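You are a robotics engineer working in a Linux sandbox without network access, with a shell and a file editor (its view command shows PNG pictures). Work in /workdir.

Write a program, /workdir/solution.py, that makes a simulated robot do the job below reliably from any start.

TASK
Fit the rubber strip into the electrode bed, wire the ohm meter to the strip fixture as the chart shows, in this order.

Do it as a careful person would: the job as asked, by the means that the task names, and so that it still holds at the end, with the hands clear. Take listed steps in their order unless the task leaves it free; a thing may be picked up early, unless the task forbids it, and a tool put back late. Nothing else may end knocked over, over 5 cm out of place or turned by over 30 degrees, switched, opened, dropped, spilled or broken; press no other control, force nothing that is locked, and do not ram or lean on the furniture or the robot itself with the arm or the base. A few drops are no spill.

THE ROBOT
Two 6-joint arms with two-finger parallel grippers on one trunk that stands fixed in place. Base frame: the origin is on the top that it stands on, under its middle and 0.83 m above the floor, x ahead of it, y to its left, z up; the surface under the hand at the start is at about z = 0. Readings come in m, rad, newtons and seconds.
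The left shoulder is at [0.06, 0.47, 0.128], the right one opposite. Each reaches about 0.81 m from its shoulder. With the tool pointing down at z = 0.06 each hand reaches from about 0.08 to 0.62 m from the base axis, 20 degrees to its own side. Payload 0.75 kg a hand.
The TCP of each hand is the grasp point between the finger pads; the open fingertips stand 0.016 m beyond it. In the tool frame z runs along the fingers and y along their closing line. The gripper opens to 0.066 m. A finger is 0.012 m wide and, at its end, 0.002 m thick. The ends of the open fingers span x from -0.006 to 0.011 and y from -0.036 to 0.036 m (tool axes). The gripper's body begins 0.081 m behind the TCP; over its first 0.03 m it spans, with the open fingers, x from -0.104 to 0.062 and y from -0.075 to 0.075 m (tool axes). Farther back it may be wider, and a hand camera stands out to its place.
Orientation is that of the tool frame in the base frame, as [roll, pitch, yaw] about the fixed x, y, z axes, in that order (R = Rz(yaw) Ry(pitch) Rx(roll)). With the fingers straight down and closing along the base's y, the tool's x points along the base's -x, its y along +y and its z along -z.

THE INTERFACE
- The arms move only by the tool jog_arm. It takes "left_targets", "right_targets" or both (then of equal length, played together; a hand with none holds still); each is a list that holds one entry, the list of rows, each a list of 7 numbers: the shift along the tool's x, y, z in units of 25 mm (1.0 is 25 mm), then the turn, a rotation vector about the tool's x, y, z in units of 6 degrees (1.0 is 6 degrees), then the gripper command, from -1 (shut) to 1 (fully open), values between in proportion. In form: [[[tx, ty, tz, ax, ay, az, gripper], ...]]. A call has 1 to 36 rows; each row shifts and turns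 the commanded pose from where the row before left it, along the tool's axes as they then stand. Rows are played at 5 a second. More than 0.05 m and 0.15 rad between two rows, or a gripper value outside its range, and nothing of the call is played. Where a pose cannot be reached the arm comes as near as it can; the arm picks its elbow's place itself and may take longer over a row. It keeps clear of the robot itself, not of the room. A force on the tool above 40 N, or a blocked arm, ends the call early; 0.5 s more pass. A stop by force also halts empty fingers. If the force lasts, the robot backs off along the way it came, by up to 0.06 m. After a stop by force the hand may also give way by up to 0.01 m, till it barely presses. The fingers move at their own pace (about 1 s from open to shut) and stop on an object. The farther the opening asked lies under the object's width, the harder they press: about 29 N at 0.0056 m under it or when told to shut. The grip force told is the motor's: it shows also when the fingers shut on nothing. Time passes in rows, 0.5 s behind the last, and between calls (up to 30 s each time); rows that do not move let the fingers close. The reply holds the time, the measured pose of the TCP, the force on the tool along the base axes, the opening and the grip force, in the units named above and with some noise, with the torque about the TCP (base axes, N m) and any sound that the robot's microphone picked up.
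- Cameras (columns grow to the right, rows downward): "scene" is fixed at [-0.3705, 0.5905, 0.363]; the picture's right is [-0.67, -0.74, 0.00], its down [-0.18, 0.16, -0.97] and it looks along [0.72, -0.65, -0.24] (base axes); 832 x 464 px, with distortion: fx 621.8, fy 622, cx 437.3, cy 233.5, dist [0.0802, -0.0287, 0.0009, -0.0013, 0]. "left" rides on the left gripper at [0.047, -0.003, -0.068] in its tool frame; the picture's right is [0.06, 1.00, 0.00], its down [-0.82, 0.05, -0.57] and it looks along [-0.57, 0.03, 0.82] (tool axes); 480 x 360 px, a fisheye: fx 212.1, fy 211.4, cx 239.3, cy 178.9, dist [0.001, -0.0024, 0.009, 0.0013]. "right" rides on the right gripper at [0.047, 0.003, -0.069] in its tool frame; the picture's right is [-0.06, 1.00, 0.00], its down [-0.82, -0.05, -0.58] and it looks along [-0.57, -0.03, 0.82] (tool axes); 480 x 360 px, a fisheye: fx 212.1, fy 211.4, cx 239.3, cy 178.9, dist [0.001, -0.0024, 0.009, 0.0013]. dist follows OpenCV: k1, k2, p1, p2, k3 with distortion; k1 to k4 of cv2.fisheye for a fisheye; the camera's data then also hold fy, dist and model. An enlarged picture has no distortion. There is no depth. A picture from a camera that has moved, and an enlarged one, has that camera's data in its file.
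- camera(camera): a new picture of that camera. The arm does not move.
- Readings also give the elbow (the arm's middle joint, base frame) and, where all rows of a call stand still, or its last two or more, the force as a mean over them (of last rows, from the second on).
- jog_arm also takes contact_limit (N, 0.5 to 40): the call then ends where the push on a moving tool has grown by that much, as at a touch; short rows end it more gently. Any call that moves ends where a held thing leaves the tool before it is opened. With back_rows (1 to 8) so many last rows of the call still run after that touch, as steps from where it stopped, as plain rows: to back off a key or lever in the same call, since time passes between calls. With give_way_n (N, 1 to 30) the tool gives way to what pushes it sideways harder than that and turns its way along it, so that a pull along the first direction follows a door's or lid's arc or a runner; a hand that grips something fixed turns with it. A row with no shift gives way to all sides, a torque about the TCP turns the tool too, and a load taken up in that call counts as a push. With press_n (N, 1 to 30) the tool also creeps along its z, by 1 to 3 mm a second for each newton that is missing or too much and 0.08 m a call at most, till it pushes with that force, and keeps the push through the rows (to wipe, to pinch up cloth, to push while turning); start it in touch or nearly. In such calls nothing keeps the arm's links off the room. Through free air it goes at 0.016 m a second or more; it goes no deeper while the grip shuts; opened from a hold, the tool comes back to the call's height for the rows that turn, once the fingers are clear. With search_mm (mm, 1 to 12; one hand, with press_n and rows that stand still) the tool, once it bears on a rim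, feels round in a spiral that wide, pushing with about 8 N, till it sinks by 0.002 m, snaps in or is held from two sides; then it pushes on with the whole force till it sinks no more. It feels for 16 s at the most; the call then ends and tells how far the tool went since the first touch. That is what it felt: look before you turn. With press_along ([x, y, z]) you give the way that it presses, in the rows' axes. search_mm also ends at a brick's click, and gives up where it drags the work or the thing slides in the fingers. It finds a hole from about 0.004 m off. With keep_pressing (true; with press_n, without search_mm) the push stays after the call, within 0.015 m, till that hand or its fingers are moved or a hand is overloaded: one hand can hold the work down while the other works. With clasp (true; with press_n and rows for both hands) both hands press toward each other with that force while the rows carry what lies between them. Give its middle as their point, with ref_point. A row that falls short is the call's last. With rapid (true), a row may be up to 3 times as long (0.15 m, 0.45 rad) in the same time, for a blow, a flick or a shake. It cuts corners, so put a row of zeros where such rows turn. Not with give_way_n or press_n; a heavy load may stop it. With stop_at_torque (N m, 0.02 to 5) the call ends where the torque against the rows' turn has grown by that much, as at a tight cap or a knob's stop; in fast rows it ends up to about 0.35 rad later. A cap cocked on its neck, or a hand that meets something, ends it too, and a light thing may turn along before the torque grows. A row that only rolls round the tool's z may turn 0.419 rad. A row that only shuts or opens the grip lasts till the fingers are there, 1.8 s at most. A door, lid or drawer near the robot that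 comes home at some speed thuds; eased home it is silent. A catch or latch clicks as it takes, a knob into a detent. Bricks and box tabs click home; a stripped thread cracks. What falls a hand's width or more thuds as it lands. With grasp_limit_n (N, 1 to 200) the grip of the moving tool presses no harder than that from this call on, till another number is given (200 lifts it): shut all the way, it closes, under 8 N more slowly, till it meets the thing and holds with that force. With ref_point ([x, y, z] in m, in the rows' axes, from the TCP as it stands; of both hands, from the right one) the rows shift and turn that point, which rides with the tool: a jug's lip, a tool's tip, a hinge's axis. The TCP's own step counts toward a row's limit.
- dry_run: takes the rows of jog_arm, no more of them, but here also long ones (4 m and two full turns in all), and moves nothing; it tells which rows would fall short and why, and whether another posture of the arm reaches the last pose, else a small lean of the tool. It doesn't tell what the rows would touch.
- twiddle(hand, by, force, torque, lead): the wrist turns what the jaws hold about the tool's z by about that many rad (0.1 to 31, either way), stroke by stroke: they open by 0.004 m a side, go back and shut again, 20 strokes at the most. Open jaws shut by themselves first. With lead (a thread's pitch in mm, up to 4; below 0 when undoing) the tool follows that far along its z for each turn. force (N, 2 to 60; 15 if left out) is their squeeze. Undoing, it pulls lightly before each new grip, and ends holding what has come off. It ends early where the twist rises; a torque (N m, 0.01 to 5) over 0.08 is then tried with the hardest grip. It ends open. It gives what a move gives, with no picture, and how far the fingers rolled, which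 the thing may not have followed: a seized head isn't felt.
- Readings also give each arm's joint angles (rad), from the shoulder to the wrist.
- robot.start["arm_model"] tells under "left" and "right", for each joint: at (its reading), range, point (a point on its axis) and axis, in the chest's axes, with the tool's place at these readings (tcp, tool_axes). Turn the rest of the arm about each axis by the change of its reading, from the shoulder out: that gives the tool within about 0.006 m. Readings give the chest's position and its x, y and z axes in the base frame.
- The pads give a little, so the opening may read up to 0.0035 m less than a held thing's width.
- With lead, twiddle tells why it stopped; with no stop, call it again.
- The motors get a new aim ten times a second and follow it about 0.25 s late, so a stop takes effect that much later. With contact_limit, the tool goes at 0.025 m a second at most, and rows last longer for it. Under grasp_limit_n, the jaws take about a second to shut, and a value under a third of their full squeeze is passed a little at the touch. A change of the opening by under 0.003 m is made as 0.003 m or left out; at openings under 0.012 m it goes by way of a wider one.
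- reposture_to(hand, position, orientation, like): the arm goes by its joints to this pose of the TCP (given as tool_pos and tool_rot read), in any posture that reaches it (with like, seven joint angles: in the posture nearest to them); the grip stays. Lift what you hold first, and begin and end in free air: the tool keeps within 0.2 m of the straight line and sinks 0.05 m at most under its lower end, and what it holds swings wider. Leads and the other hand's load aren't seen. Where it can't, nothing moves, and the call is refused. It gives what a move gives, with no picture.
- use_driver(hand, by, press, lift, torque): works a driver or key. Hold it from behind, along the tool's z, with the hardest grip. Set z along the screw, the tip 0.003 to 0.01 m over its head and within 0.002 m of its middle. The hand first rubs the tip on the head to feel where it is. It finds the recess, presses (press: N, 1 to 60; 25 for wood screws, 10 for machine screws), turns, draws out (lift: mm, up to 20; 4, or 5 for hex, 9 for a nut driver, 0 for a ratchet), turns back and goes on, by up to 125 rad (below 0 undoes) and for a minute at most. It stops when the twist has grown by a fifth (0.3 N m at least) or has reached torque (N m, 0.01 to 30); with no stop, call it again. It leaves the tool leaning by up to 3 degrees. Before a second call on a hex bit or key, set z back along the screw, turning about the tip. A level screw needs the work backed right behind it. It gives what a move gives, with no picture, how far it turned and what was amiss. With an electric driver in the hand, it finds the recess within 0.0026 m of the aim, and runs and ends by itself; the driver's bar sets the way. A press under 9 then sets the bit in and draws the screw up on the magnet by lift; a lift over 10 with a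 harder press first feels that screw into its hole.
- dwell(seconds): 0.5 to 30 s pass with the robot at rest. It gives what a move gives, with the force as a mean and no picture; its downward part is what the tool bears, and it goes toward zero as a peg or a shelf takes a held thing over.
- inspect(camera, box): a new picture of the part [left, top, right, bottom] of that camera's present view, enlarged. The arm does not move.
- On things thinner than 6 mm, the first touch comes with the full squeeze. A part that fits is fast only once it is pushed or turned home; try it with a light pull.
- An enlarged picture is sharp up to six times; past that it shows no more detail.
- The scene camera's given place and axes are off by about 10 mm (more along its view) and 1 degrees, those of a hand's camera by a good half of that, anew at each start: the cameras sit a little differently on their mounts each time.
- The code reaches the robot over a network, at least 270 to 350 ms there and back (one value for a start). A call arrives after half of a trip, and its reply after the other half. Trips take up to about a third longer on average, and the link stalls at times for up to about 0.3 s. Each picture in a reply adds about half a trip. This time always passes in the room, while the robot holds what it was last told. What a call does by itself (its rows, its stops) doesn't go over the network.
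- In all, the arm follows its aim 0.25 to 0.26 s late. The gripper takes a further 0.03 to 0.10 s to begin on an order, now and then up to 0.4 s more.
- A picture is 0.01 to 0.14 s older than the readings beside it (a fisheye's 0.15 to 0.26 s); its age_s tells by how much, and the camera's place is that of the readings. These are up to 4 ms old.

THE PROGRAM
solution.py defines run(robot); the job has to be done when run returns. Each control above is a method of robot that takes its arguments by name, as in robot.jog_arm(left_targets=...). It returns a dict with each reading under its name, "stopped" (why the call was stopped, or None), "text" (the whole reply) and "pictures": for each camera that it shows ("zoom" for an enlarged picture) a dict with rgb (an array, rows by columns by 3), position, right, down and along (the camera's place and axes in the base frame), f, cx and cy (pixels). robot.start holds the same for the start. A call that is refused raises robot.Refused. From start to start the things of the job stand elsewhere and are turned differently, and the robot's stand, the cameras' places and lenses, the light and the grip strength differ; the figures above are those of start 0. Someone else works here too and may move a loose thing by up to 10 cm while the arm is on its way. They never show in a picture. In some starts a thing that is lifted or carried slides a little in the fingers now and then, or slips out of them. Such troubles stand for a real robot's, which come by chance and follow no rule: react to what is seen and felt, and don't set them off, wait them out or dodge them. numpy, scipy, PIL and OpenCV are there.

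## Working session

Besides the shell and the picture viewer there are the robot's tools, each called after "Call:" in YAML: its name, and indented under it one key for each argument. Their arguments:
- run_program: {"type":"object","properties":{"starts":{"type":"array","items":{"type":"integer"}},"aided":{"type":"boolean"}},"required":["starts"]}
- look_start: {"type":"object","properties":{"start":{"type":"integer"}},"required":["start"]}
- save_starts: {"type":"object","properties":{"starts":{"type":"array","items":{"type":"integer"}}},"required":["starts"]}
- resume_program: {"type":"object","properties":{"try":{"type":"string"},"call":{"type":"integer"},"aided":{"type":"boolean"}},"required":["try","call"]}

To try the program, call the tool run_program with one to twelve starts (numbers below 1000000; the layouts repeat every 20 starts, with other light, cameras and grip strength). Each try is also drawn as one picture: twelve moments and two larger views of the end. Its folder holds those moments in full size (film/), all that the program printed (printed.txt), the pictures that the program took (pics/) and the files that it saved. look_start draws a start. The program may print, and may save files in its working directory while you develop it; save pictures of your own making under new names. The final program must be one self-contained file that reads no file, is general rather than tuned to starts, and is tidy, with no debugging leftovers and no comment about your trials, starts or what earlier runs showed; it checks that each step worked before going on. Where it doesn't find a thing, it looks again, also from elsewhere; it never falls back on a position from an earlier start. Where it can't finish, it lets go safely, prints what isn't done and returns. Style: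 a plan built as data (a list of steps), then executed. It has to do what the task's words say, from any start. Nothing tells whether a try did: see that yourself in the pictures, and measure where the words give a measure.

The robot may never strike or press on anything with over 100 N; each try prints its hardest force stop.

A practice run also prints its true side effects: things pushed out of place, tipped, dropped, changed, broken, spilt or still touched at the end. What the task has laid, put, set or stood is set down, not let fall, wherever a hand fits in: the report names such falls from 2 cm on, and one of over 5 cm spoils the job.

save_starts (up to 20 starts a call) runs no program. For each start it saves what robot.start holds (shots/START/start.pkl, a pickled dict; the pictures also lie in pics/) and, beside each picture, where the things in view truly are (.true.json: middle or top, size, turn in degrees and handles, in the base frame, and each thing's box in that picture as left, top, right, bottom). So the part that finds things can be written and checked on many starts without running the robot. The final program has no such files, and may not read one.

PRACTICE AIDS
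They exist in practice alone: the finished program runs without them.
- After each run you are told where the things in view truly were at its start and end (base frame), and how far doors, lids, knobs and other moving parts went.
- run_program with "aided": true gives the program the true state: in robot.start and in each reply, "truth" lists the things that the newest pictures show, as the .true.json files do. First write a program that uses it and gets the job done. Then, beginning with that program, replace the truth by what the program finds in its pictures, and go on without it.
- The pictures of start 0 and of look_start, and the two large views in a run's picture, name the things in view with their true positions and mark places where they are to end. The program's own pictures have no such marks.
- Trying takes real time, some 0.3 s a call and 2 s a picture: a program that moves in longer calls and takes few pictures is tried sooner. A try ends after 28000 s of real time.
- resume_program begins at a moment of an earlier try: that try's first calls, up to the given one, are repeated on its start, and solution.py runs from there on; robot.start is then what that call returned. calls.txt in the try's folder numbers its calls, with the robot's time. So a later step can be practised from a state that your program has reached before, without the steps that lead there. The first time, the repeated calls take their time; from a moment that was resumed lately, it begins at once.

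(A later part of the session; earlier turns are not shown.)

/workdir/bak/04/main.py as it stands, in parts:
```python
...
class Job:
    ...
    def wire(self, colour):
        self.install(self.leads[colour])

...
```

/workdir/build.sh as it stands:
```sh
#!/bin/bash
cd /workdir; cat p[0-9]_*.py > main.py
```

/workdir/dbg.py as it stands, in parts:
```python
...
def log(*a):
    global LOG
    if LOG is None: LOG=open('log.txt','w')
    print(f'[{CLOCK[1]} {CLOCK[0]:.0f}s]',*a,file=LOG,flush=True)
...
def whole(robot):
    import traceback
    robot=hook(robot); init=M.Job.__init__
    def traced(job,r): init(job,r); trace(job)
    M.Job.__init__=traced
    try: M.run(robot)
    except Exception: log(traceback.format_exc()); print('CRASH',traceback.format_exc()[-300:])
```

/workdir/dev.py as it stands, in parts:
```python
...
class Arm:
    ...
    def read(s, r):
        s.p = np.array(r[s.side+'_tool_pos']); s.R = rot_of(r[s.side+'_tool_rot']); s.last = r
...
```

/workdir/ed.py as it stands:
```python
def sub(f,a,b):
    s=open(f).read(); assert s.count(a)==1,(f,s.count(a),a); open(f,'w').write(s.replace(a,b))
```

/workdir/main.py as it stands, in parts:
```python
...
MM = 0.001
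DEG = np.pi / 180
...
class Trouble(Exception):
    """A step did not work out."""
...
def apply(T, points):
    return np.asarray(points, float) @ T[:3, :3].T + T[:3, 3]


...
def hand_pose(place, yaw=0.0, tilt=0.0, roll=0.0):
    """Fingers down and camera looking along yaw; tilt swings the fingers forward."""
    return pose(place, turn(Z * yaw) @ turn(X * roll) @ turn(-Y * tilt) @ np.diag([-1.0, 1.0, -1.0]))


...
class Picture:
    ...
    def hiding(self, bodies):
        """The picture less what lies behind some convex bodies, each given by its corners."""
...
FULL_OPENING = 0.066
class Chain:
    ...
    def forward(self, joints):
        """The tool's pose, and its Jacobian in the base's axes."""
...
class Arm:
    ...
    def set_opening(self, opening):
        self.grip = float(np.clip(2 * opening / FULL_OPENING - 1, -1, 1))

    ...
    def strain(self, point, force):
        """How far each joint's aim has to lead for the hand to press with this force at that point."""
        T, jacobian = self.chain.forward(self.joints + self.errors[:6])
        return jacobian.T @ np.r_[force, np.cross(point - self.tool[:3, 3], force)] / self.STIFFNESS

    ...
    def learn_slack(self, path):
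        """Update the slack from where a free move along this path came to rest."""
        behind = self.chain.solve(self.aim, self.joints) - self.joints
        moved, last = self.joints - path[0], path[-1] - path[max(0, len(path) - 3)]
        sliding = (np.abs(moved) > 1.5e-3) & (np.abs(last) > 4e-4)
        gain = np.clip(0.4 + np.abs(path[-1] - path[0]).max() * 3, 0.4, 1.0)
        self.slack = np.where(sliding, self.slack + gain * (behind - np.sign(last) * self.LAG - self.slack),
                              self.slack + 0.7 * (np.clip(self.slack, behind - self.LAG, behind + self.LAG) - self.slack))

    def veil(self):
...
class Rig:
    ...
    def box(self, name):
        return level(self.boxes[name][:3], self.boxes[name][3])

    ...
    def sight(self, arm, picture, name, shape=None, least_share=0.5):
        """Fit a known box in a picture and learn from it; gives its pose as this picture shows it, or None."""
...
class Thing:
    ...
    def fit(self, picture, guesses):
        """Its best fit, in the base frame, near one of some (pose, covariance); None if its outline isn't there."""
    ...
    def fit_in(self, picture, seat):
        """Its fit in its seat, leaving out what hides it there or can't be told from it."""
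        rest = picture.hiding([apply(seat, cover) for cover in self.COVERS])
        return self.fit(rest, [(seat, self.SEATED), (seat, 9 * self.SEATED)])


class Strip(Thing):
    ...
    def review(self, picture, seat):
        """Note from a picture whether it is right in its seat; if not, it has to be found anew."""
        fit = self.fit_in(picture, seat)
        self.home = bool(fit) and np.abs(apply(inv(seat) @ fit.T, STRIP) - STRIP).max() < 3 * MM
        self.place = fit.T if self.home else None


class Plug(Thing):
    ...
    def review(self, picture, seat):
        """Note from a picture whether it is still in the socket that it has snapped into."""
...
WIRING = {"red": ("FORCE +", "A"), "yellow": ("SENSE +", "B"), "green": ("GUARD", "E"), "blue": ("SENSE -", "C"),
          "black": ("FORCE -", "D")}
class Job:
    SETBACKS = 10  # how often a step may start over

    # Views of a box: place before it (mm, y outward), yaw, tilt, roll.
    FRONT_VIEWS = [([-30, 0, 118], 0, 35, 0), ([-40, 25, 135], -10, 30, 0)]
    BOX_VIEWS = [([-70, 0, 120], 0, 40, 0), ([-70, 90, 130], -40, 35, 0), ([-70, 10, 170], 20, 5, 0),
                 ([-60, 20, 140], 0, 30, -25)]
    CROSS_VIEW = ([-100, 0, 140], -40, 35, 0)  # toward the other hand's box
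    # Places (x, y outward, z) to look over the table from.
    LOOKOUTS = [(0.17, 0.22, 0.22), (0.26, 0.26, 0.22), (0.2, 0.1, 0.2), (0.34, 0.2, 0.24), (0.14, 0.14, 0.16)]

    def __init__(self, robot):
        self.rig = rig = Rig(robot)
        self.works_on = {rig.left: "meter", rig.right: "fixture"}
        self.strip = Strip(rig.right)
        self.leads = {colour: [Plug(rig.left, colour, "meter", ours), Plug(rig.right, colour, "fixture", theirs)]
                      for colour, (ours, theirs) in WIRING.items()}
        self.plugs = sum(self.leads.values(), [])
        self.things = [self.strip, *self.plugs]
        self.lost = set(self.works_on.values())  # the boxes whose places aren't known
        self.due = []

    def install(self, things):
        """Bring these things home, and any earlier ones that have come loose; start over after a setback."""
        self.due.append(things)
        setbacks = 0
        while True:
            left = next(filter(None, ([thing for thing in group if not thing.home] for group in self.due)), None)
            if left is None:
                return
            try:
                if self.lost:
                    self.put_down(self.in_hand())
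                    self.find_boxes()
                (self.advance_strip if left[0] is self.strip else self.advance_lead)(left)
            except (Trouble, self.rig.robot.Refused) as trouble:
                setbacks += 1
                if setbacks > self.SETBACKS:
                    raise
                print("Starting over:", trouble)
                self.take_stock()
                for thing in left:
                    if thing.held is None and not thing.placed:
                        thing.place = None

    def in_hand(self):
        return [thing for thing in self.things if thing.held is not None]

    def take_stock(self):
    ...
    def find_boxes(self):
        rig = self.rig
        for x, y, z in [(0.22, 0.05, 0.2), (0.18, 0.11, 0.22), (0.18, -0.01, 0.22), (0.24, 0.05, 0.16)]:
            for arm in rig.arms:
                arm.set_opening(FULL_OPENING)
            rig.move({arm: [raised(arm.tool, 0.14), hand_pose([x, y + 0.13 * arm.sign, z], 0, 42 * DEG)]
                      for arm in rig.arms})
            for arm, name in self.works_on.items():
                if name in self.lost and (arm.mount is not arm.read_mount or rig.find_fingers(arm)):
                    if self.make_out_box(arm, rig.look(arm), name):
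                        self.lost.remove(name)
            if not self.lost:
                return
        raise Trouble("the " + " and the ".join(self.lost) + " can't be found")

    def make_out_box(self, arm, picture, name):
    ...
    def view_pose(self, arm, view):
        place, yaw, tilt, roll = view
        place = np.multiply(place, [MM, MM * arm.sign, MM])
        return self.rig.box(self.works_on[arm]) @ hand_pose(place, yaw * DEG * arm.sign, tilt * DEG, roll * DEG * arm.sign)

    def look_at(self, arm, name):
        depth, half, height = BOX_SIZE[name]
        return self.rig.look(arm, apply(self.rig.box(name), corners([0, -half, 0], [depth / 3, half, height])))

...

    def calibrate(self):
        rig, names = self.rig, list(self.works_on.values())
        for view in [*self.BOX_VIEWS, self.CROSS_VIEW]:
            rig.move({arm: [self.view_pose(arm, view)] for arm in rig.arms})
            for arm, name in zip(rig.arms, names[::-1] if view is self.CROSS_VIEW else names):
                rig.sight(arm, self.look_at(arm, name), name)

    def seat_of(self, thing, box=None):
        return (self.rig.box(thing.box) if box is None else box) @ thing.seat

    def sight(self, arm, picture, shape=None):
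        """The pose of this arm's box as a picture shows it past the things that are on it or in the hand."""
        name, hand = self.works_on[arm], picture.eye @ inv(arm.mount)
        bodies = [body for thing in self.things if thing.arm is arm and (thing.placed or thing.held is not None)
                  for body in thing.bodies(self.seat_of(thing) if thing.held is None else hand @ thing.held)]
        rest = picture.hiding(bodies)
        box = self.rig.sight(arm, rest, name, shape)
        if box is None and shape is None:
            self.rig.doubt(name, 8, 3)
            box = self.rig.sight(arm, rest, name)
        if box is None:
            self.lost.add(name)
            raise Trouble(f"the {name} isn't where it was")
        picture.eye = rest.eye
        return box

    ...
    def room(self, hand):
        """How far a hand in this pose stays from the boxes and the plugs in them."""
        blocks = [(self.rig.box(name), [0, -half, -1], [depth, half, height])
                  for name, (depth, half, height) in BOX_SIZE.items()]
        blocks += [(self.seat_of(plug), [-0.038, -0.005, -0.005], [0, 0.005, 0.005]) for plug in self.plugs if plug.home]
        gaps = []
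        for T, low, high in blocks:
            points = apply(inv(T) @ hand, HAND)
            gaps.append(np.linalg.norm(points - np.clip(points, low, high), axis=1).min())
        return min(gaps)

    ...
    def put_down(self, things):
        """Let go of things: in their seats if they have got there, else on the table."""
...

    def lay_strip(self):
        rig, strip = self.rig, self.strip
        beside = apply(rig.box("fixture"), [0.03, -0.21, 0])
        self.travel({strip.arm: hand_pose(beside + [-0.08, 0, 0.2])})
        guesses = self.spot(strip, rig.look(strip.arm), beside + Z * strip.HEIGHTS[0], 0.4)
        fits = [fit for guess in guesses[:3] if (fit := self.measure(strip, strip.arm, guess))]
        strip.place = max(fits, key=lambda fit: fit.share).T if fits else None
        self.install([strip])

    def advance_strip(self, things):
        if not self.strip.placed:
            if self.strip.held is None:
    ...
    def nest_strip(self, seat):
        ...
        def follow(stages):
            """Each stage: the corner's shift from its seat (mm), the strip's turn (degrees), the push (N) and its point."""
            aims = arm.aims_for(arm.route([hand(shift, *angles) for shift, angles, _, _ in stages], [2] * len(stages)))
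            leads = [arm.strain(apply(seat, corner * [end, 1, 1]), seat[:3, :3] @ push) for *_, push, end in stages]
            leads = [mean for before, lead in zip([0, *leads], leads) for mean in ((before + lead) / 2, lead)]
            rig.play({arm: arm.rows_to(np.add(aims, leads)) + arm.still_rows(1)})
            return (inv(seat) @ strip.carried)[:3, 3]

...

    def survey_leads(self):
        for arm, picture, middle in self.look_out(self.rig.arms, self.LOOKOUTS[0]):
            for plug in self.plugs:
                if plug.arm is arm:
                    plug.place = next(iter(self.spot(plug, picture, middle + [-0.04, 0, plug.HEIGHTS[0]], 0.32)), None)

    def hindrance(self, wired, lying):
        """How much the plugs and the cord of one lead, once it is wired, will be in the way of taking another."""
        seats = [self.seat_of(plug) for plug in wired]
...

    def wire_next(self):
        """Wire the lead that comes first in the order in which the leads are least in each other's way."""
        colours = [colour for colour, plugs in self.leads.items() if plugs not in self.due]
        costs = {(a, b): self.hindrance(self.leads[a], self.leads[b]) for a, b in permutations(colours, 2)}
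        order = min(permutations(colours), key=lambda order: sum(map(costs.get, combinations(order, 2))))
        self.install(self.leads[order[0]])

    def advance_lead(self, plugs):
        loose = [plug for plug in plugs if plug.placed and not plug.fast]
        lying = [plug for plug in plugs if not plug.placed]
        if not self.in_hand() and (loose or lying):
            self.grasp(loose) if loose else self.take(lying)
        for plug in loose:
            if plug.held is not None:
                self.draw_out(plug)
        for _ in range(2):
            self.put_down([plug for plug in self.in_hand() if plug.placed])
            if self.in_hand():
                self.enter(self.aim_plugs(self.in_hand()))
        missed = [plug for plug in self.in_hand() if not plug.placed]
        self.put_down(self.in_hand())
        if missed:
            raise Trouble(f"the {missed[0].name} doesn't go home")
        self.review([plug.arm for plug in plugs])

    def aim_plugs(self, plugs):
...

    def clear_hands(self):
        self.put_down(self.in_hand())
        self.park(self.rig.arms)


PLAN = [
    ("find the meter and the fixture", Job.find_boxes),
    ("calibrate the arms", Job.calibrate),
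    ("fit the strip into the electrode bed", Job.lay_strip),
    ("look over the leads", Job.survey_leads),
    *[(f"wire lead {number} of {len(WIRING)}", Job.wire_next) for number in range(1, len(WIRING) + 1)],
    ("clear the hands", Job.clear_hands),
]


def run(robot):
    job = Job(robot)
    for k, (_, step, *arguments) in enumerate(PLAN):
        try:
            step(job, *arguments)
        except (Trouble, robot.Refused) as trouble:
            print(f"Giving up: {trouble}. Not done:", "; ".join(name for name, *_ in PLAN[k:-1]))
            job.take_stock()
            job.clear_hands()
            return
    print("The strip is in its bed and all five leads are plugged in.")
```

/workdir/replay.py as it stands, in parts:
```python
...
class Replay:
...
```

```bash
cd /workdir && python3 - <<'E'
from ed import sub
f='p6_job.py'
sub(f,'''        rest = picture.hiding([apply(seat, cover) for cover in self.COVERS])
        return self.fit(rest, [(seat, self.SEATED), (seat, 9 * self.SEATED)])
''','''        rest = picture.hiding([apply(seat, cover) for cover in self.COVERS])
        near, far = (seat, self.SEATED), (seat, 9 * self.SEATED)
        return self.home and self.fit(rest, [near]) or self.fit(rest, [near, far])
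''')
sub(f,'''    SETBACKS = 10  # how often a step may start over
''','''    ATTEMPTS = 10  # at each step of the plan
''')
sub(f,'''        self.due = []

    def install(self, things):
        """Bring these things home, and any earlier ones that have come loose; start over after a setback."""
        self.due.append(things)
        setbacks = 0
        while True:
            left = next(filter(None, ([thing for thing in group if not thing.home] for group in self.due)), None)
            if left is None:
                return
            try:
                if self.lost:
                    self.put_down(self.in_hand())
                    self.find_boxes()
                (self.advance_strip if left[0] is self.strip else self.advance_lead)(left)
            except (Trouble, self.rig.robot.Refused) as trouble:
                setbacks += 1
                if setbacks > self.SETBACKS:
                    raise
                print("Starting over:", trouble)
                self.take_stock()
                for thing in left:
                    if thing.held is None and not thing.placed:
                        thing.place = None

''','''        self.order = list(WIRING)
        self.due = []  # the groups of things whose turn has come

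    def carry_out(self, step, *arguments):
        """Do a step of the plan, starting over after each setback; gives whether it has worked."""
        for attempt in range(self.ATTEMPTS):
            try:
                if attempt:
                    self.recover()
                step(self, *arguments)
                return True
            except (Trouble, self.rig.robot.Refused) as trouble:
                print("Setback:", trouble)
        return False

    def recover(self):
        """Forget what can't be trusted after a setback, and find any box that is lost."""
        self.take_stock()
        if self.lost:
            self.put_down(self.in_hand())
            self.find_boxes()
        for thing in sum(self.due, []):
            if thing.held is None and not thing.placed:
                thing.place = None

    def install(self, things):
        """Bring these things home, after any earlier ones that have come loose."""
        if things not in self.due:
            self.due.append(things)
        while not all(thing.home for thing in sum(self.due, [])):
            left = next(filter(None, ([thing for thing in group if not thing.home] for group in self.due)))
            (self.advance_strip if left[0] is self.strip else self.advance_lead)(left)

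''')
sub(f,'''        rig = self.rig
        for x, y, z in [(0.22, 0.05, 0.2), (0.18, 0.11, 0.22), (0.18, -0.01, 0.22), (0.24, 0.05, 0.16)]:
            for arm in rig.arms:
                arm.set_opening(FULL_OPENING)
''','''        rig, lookouts = self.rig, iter(self.BOX_LOOKOUTS)
        while self.lost:
            if not (lookout := next(lookouts, None)):
                raise Trouble("the " + " and the ".join(self.lost) + " can't be found")
            x, y, z = lookout
            for arm in rig.arms:
                arm.set_opening(FULL_OPENING)
''')
sub(f,'''                        self.lost.remove(name)
            if not self.lost:
                return
        raise Trouble("the " + " and the ".join(self.lost) + " can't be found")
''','''                        self.lost.remove(name)
''')
sub(f,'''    # Places (x, y outward, z) to look over the table from.
''','''    # Places midway between the hands to look for the boxes from.
    BOX_LOOKOUTS = [(0.22, 0.05, 0.2), (0.18, 0.11, 0.22), (0.18, -0.01, 0.22), (0.24, 0.05, 0.16)]
    # Places (x, y outward, z) to look over the table from.
''')
sub(f,'''        place, yaw, tilt, roll = view
        place = np.multiply(place, [MM, MM * arm.sign, MM])
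        return self.rig.box(self.works_on[arm]) @ hand_pose(place, yaw * DEG * arm.sign, tilt * DEG, roll * DEG * arm.sign)
''','''        place, *angles = view
        mirror = np.array([1, arm.sign, 1])
        yaw, tilt, roll = np.multiply(angles, [arm.sign, 1, arm.sign]) * DEG
        return self.rig.box(self.works_on[arm]) @ hand_pose(place * mirror * MM, yaw, tilt, roll)
'''.replace("        mirror = np.array([1, arm.sign, 1])\n","").replace("place * mirror * MM","np.multiply(place, [1, arm.sign, 1]) * MM").replace("        return self.rig.box(self.works_on[arm]) @ hand_pose(np.multiply(place, [1, arm.sign, 1]) * MM, yaw, tilt, roll)","        place = np.multiply(place, [1, arm.sign, 1]) * MM\n        return self.rig.box(self.works_on[arm]) @ hand_pose(place, yaw, tilt, roll)"))
sub(f,'''    def calibrate(self):
        rig, names''','''    def calibrate(self):
        """Learn what the arms' readings are off by, from how the boxes look in several postures."""
        rig, names''')
sub(f,'''                rig.sight(arm, self.look_at(arm, name), name)
''','''                if rig.sight(arm, self.look_at(arm, name), name, least_share=0.6) is None:
                    raise self.lose(name)

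    def lose(self, name):
        self.lost.add(name)
        return Trouble(f"the {name} isn't where it was")
''')
sub(f,'''            self.lost.add(name)
            raise Trouble(f"the {name} isn't where it was")
        picture.eye''','''            raise self.lose(name)
        picture.eye''')
sub(f,'''        blocks += [(self.seat_of(plug), [-0.038, -0.005, -0.005], [0, 0.005, 0.005]) for plug in self.plugs if plug.home]
''','''        blocks += [(self.seat_of(plug), [-0.038, -0.005, -0.005], [0, 0.005, 0.005])
                   for plug in self.plugs if plug.home]
''')
sub(f,'''    def lay_strip(self):
        rig, strip''','''    def survey_strip(self):
        rig, strip''')
sub(f,'''        strip.place = max(fits, key=lambda fit: fit.share).T if fits else None
        self.install([strip])
''','''        strip.place = max(fits, key=lambda fit: fit.share).T if fits else None

    def lay_strip(self):
        self.install([self.strip])
''')
sub(f,'''            """Each stage: the corner's shift from its seat (mm), the strip's turn (degrees), the push (N) and its point."""
''','''            """A stage: the corner's shift (mm), the strip's turn (degrees), the push (N) and its point."""
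''')
sub(f,'''    def survey_leads(self):
        for arm''','''    def survey_leads(self):
        """See where the plugs lie, and choose the order in which the leads are least in each other's way."""
        for arm''')
sub(f,''' plug.HEIGHTS[0]], 0.32)), None)
''',''' plug.HEIGHTS[0]], 0.32)), None)
        costs = {(a, b): self.hindrance(self.leads[a], self.leads[b]) for a, b in permutations(WIRING, 2)}
        self.order = min(permutations(WIRING), key=lambda order: sum(map(costs.get, combinations(order, 2))))
''')
sub(f,'''    def wire_next(self):
        """Wire the lead that comes first in the order in which the leads are least in each other's way."""
        colours = [colour for colour, plugs in self.leads.items() if plugs not in self.due]
        costs = {(a, b): self.hindrance(self.leads[a], self.leads[b]) for a, b in permutations(colours, 2)}
        order = min(permutations(colours), key=lambda order: sum(map(costs.get, combinations(order, 2))))
        self.install(self.leads[order[0]])
''','''    def wire(self, rank):
        self.install(self.leads[self.order[rank]])
''')
sub(f,'''        self.review([plug.arm for plug in plugs])
''','''        self.review(self.rig.arms)
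''')
sub(f,'''    def clear_hands(self):
        self.put_down''','''    def clear_hands(self):
        self.take_stock()
        self.put_down''')
s=open(f).read()
s=s[:s.index('PLAN = [')]+'''PLAN = [
    ("find the meter and the fixture", Job.find_boxes),
    ("calibrate the arms", Job.calibrate),
    ("look for the strip", Job.survey_strip),
    ("fit the strip into the electrode bed", Job.lay_strip),
    ("look over the leads", Job.survey_leads),
    *[(f"wire lead {rank + 1} of {len(WIRING)}", Job.wire, rank) for rank in range(len(WIRING))],
    ("clear the hands", Job.clear_hands),
]


def run(robot):
    job = Job(robot)
    for name, *step in PLAN:
        if not job.carry_out(*step):
            job.carry_out(Job.clear_hands)
            print(f"Could not {name}.", *[f"The {thing.name} isn't home." for thing in job.things if not thing.home])
            return
    print("The strip is in its bed and all five leads are plugged in.")
'''
open(f,'w').write(s)
sub('p5_arm.py','''        self.slack = np.where(sliding, self.slack + gain * (behind - np.sign(last) * self.LAG - self.slack),
                              self.slack + 0.7 * (np.clip(self.slack, behind - self.LAG, behind + self.LAG) - self.slack))
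''','''        slid, stuck = behind - np.sign(last) * self.LAG, np.clip(self.slack, behind - self.LAG, behind + self.LAG)
        self.slack = self.slack + np.where(sliding, gain * (slid - self.slack), 0.7 * (stuck - self.slack))
''')
E
./build.sh; awk 'length>120{print FILENAME": "FNR": "length}' p?_*.py; python3 -c "import main"; grep -n "def view_pose" -A6 main.py; grep -n "def find_boxes" -A18 main.py
```

```text
1091:    def view_pose(self, arm, view):
1092-        place, *angles = view
1093-        yaw, tilt, roll = np.multiply(angles, [arm.sign, 1, arm.sign]) * DEG
1094-        place = np.multiply(place, [1, arm.sign, 1]) * MM
1095-        return self.rig.box(self.works_on[arm]) @ hand_pose(place, yaw, tilt, roll)
1096-
1097-    def look_at(self, arm, name):
1064:    def find_boxes(self):
1065-        rig, lookouts = self.rig, iter(self.BOX_LOOKOUTS)
1066-        while self.lost:
1067-            if not (lookout := next(lookouts, None)):
1068-                raise Trouble("the " + " and the ".join(self.lost) + " can't be found")
1069-            x, y, z = lookout
1070-            for arm in rig.arms:
1071-                arm.set_opening(FULL_OPENING)
1072-            rig.move({arm: [raised(arm.tool, 0.14), hand_pose([x, y + 0.13 * arm.sign, z], 0, 42 * DEG)]
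1073-                      for arm in rig.arms})
1074-            for arm, name in self.works_on.items():
1075-                if name in self.lost and (arm.mount is not arm.read_mount or rig.find_fingers(arm)):
1076-                    if self.make_out_box(arm, rig.look(arm), name):
1077-                        self.lost.remove(name)
1078-
1079-    def make_out_box(self, arm, picture, name):
1080-        """Find a box by its row of sockets or, where plugs fill them, by its outline round where it was."""
1081-        rig, found = self.rig, find_box(picture, name)
1082-        if found is not None:
```

```bash
cd /workdir && python3 - <<'E'
from ed import sub
f='p6_job.py'
sub(f,'''        rig, lookouts = self.rig, iter(self.BOX_LOOKOUTS)
        while self.lost:
            if not (lookout := next(lookouts, None)):
                raise Trouble("the " + " and the ".join(self.lost) + " can't be found")
            x, y, z = lookout
''','''        rig = self.rig
        for x, y, z in self.BOX_LOOKOUTS:
            if not self.lost:
                break
''')
sub(f,'''                        self.lost.remove(name)
''','''                        self.lost.remove(name)
        if self.lost:
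            raise Trouble("the " + " and the ".join(self.lost) + " can't be found")
''')
E
./build.sh; cat > t_unused.py <<'E'
import ast,re,collections
src=open('main.py').read(); tree=ast.parse(src)
loads=collections.Counter()
for n in ast.walk(tree):
    if isinstance(n,ast.Name) and isinstance(n.ctx,ast.Load): loads[n.id]+=1
    if isinstance(n,ast.Attribute) and isinstance(n.ctx,ast.Load): loads[n.attr]+=1
for n in ast.walk(tree):
    if isinstance(n,(ast.FunctionDef,ast.ClassDef)) and not loads[n.name] and not n.name.startswith('__'): print('unused def',n.name)
    if isinstance(n,ast.Attribute) and isinstance(n.ctx,ast.Store) and not loads[n.attr]: print('unused attr',n.attr)
    if isinstance(n,ast.Name) and isinstance(n.ctx,ast.Store) and not loads[n.id] and n.id!='_': print('unused name',n.id,n.lineno)
    if isinstance(n,(ast.Import,ast.ImportFrom)):
        for a in n.names:
            if not loads[a.asname or a.name]: print('unused import',a.name)
    if isinstance(n,ast.FunctionDef):
        l={m.id for m in ast.walk(n) if isinstance(m,ast.Name) and isinstance(m.ctx,ast.Load)}
        s={m.id for m in ast.walk(n) if isinstance(m,ast.Name) and isinstance(m.ctx,ast.Store)}|{a.arg for a in n.args.args}
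        u=s-l-{'_','self'}
        if u: print('unused local',n.name,u)
import builtins
defined={n.id for n in ast.walk(tree) if isinstance(n,ast.Name) and isinstance(n.ctx,ast.Store)}|{n.name for n in ast.walk(tree) if isinstance(n,(ast.FunctionDef,ast.ClassDef,ast.ExceptHandler))}|{n.arg for n in ast.walk(tree) if isinstance(n,ast.arg)}|{(a.asname or a.name) for n in ast.walk(tree) if isinstance(n,(ast.Import,ast.ImportFrom)) for a in n.names}|set(dir(builtins))
print('undefined',{n.id for n in ast.walk(tree) if isinstance(n,ast.Name)}-defined)
print('long',[k+1 for k,l in enumerate(src.split('\n')) if len(l)>120],'lines',src.count('\n'))
E
python3 t_unused.py
cat > t_replay.py <<'E'
import sys, main as M, numpy as np
from replay import Replay, End
robot=Replay(sys.argv[1])
try: M.run(robot)
except End: pass
print(sys.argv[1],robot.n,robot.upto)
E
time (python3 t_replay.py 030_start203 & python3 t_replay.py 030_start213; wait)
```

```text
unused def run
unused local strain {'T'}
undefined set()
long [] lines 1558
replay diverged at 212 jog_arm dwell
030_start213 211 212
replay diverged at 248 jog_arm dwell
030_start203 247 248
real	0m22.842s
user	0m42.888s
sys	0m1.301s
```

```bash
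cd /workdir && python3 - <<'E'
from ed import sub
sub('p5_arm.py',"        T, jacobian = self.chain.forward(self.joints + self.errors[:6])\n","        _, jacobian = self.chain.forward(self.joints + self.errors[:6])\n")
E
./build.sh; mkdir -p bak/06; cp p?_*.py bak/06/
cat > rec_tail.txt <<'E'


_run = run


def run(robot):
    import pickle

    class Rec:
        def __init__(s):
            s.start, s.Refused, s.f = robot.start, robot.Refused, open("calls.pkl", "wb")
            pickle.dump(("start", {}, robot.start), s.f)

        def __getattr__(s, n):
            def call(**k):
                r = getattr(robot, n)(**k)
                pickle.dump((n, k, r), s.f)
                s.f.flush()
                return r
            return call
    _run(Rec())
E
cat main.py rec_tail.txt > solution.py
cat > relog.py <<'E'
"""relog.py RUN : replay a recorded run under dbg to make log.txt and fits/ in its folder"""
import sys, os; sys.path.insert(0,'/workdir')
import dbg, dev
from replay import Replay, End
run=sys.argv[1]; robot=Replay(run); os.chdir('/workdir/runs/'+run)
def init(s,r): s._r=r; s.start=r.start; s.Refused=r.Refused; s.f=open('/dev/null','wb')
dev.Rec.__init__=init
try: dbg.whole(robot)
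except End: pass
E
df -h . | tail -1; du -sh runs
```

```text
/dev/vda        252G  7.5G   74G  10% /
5.8G	runs
```

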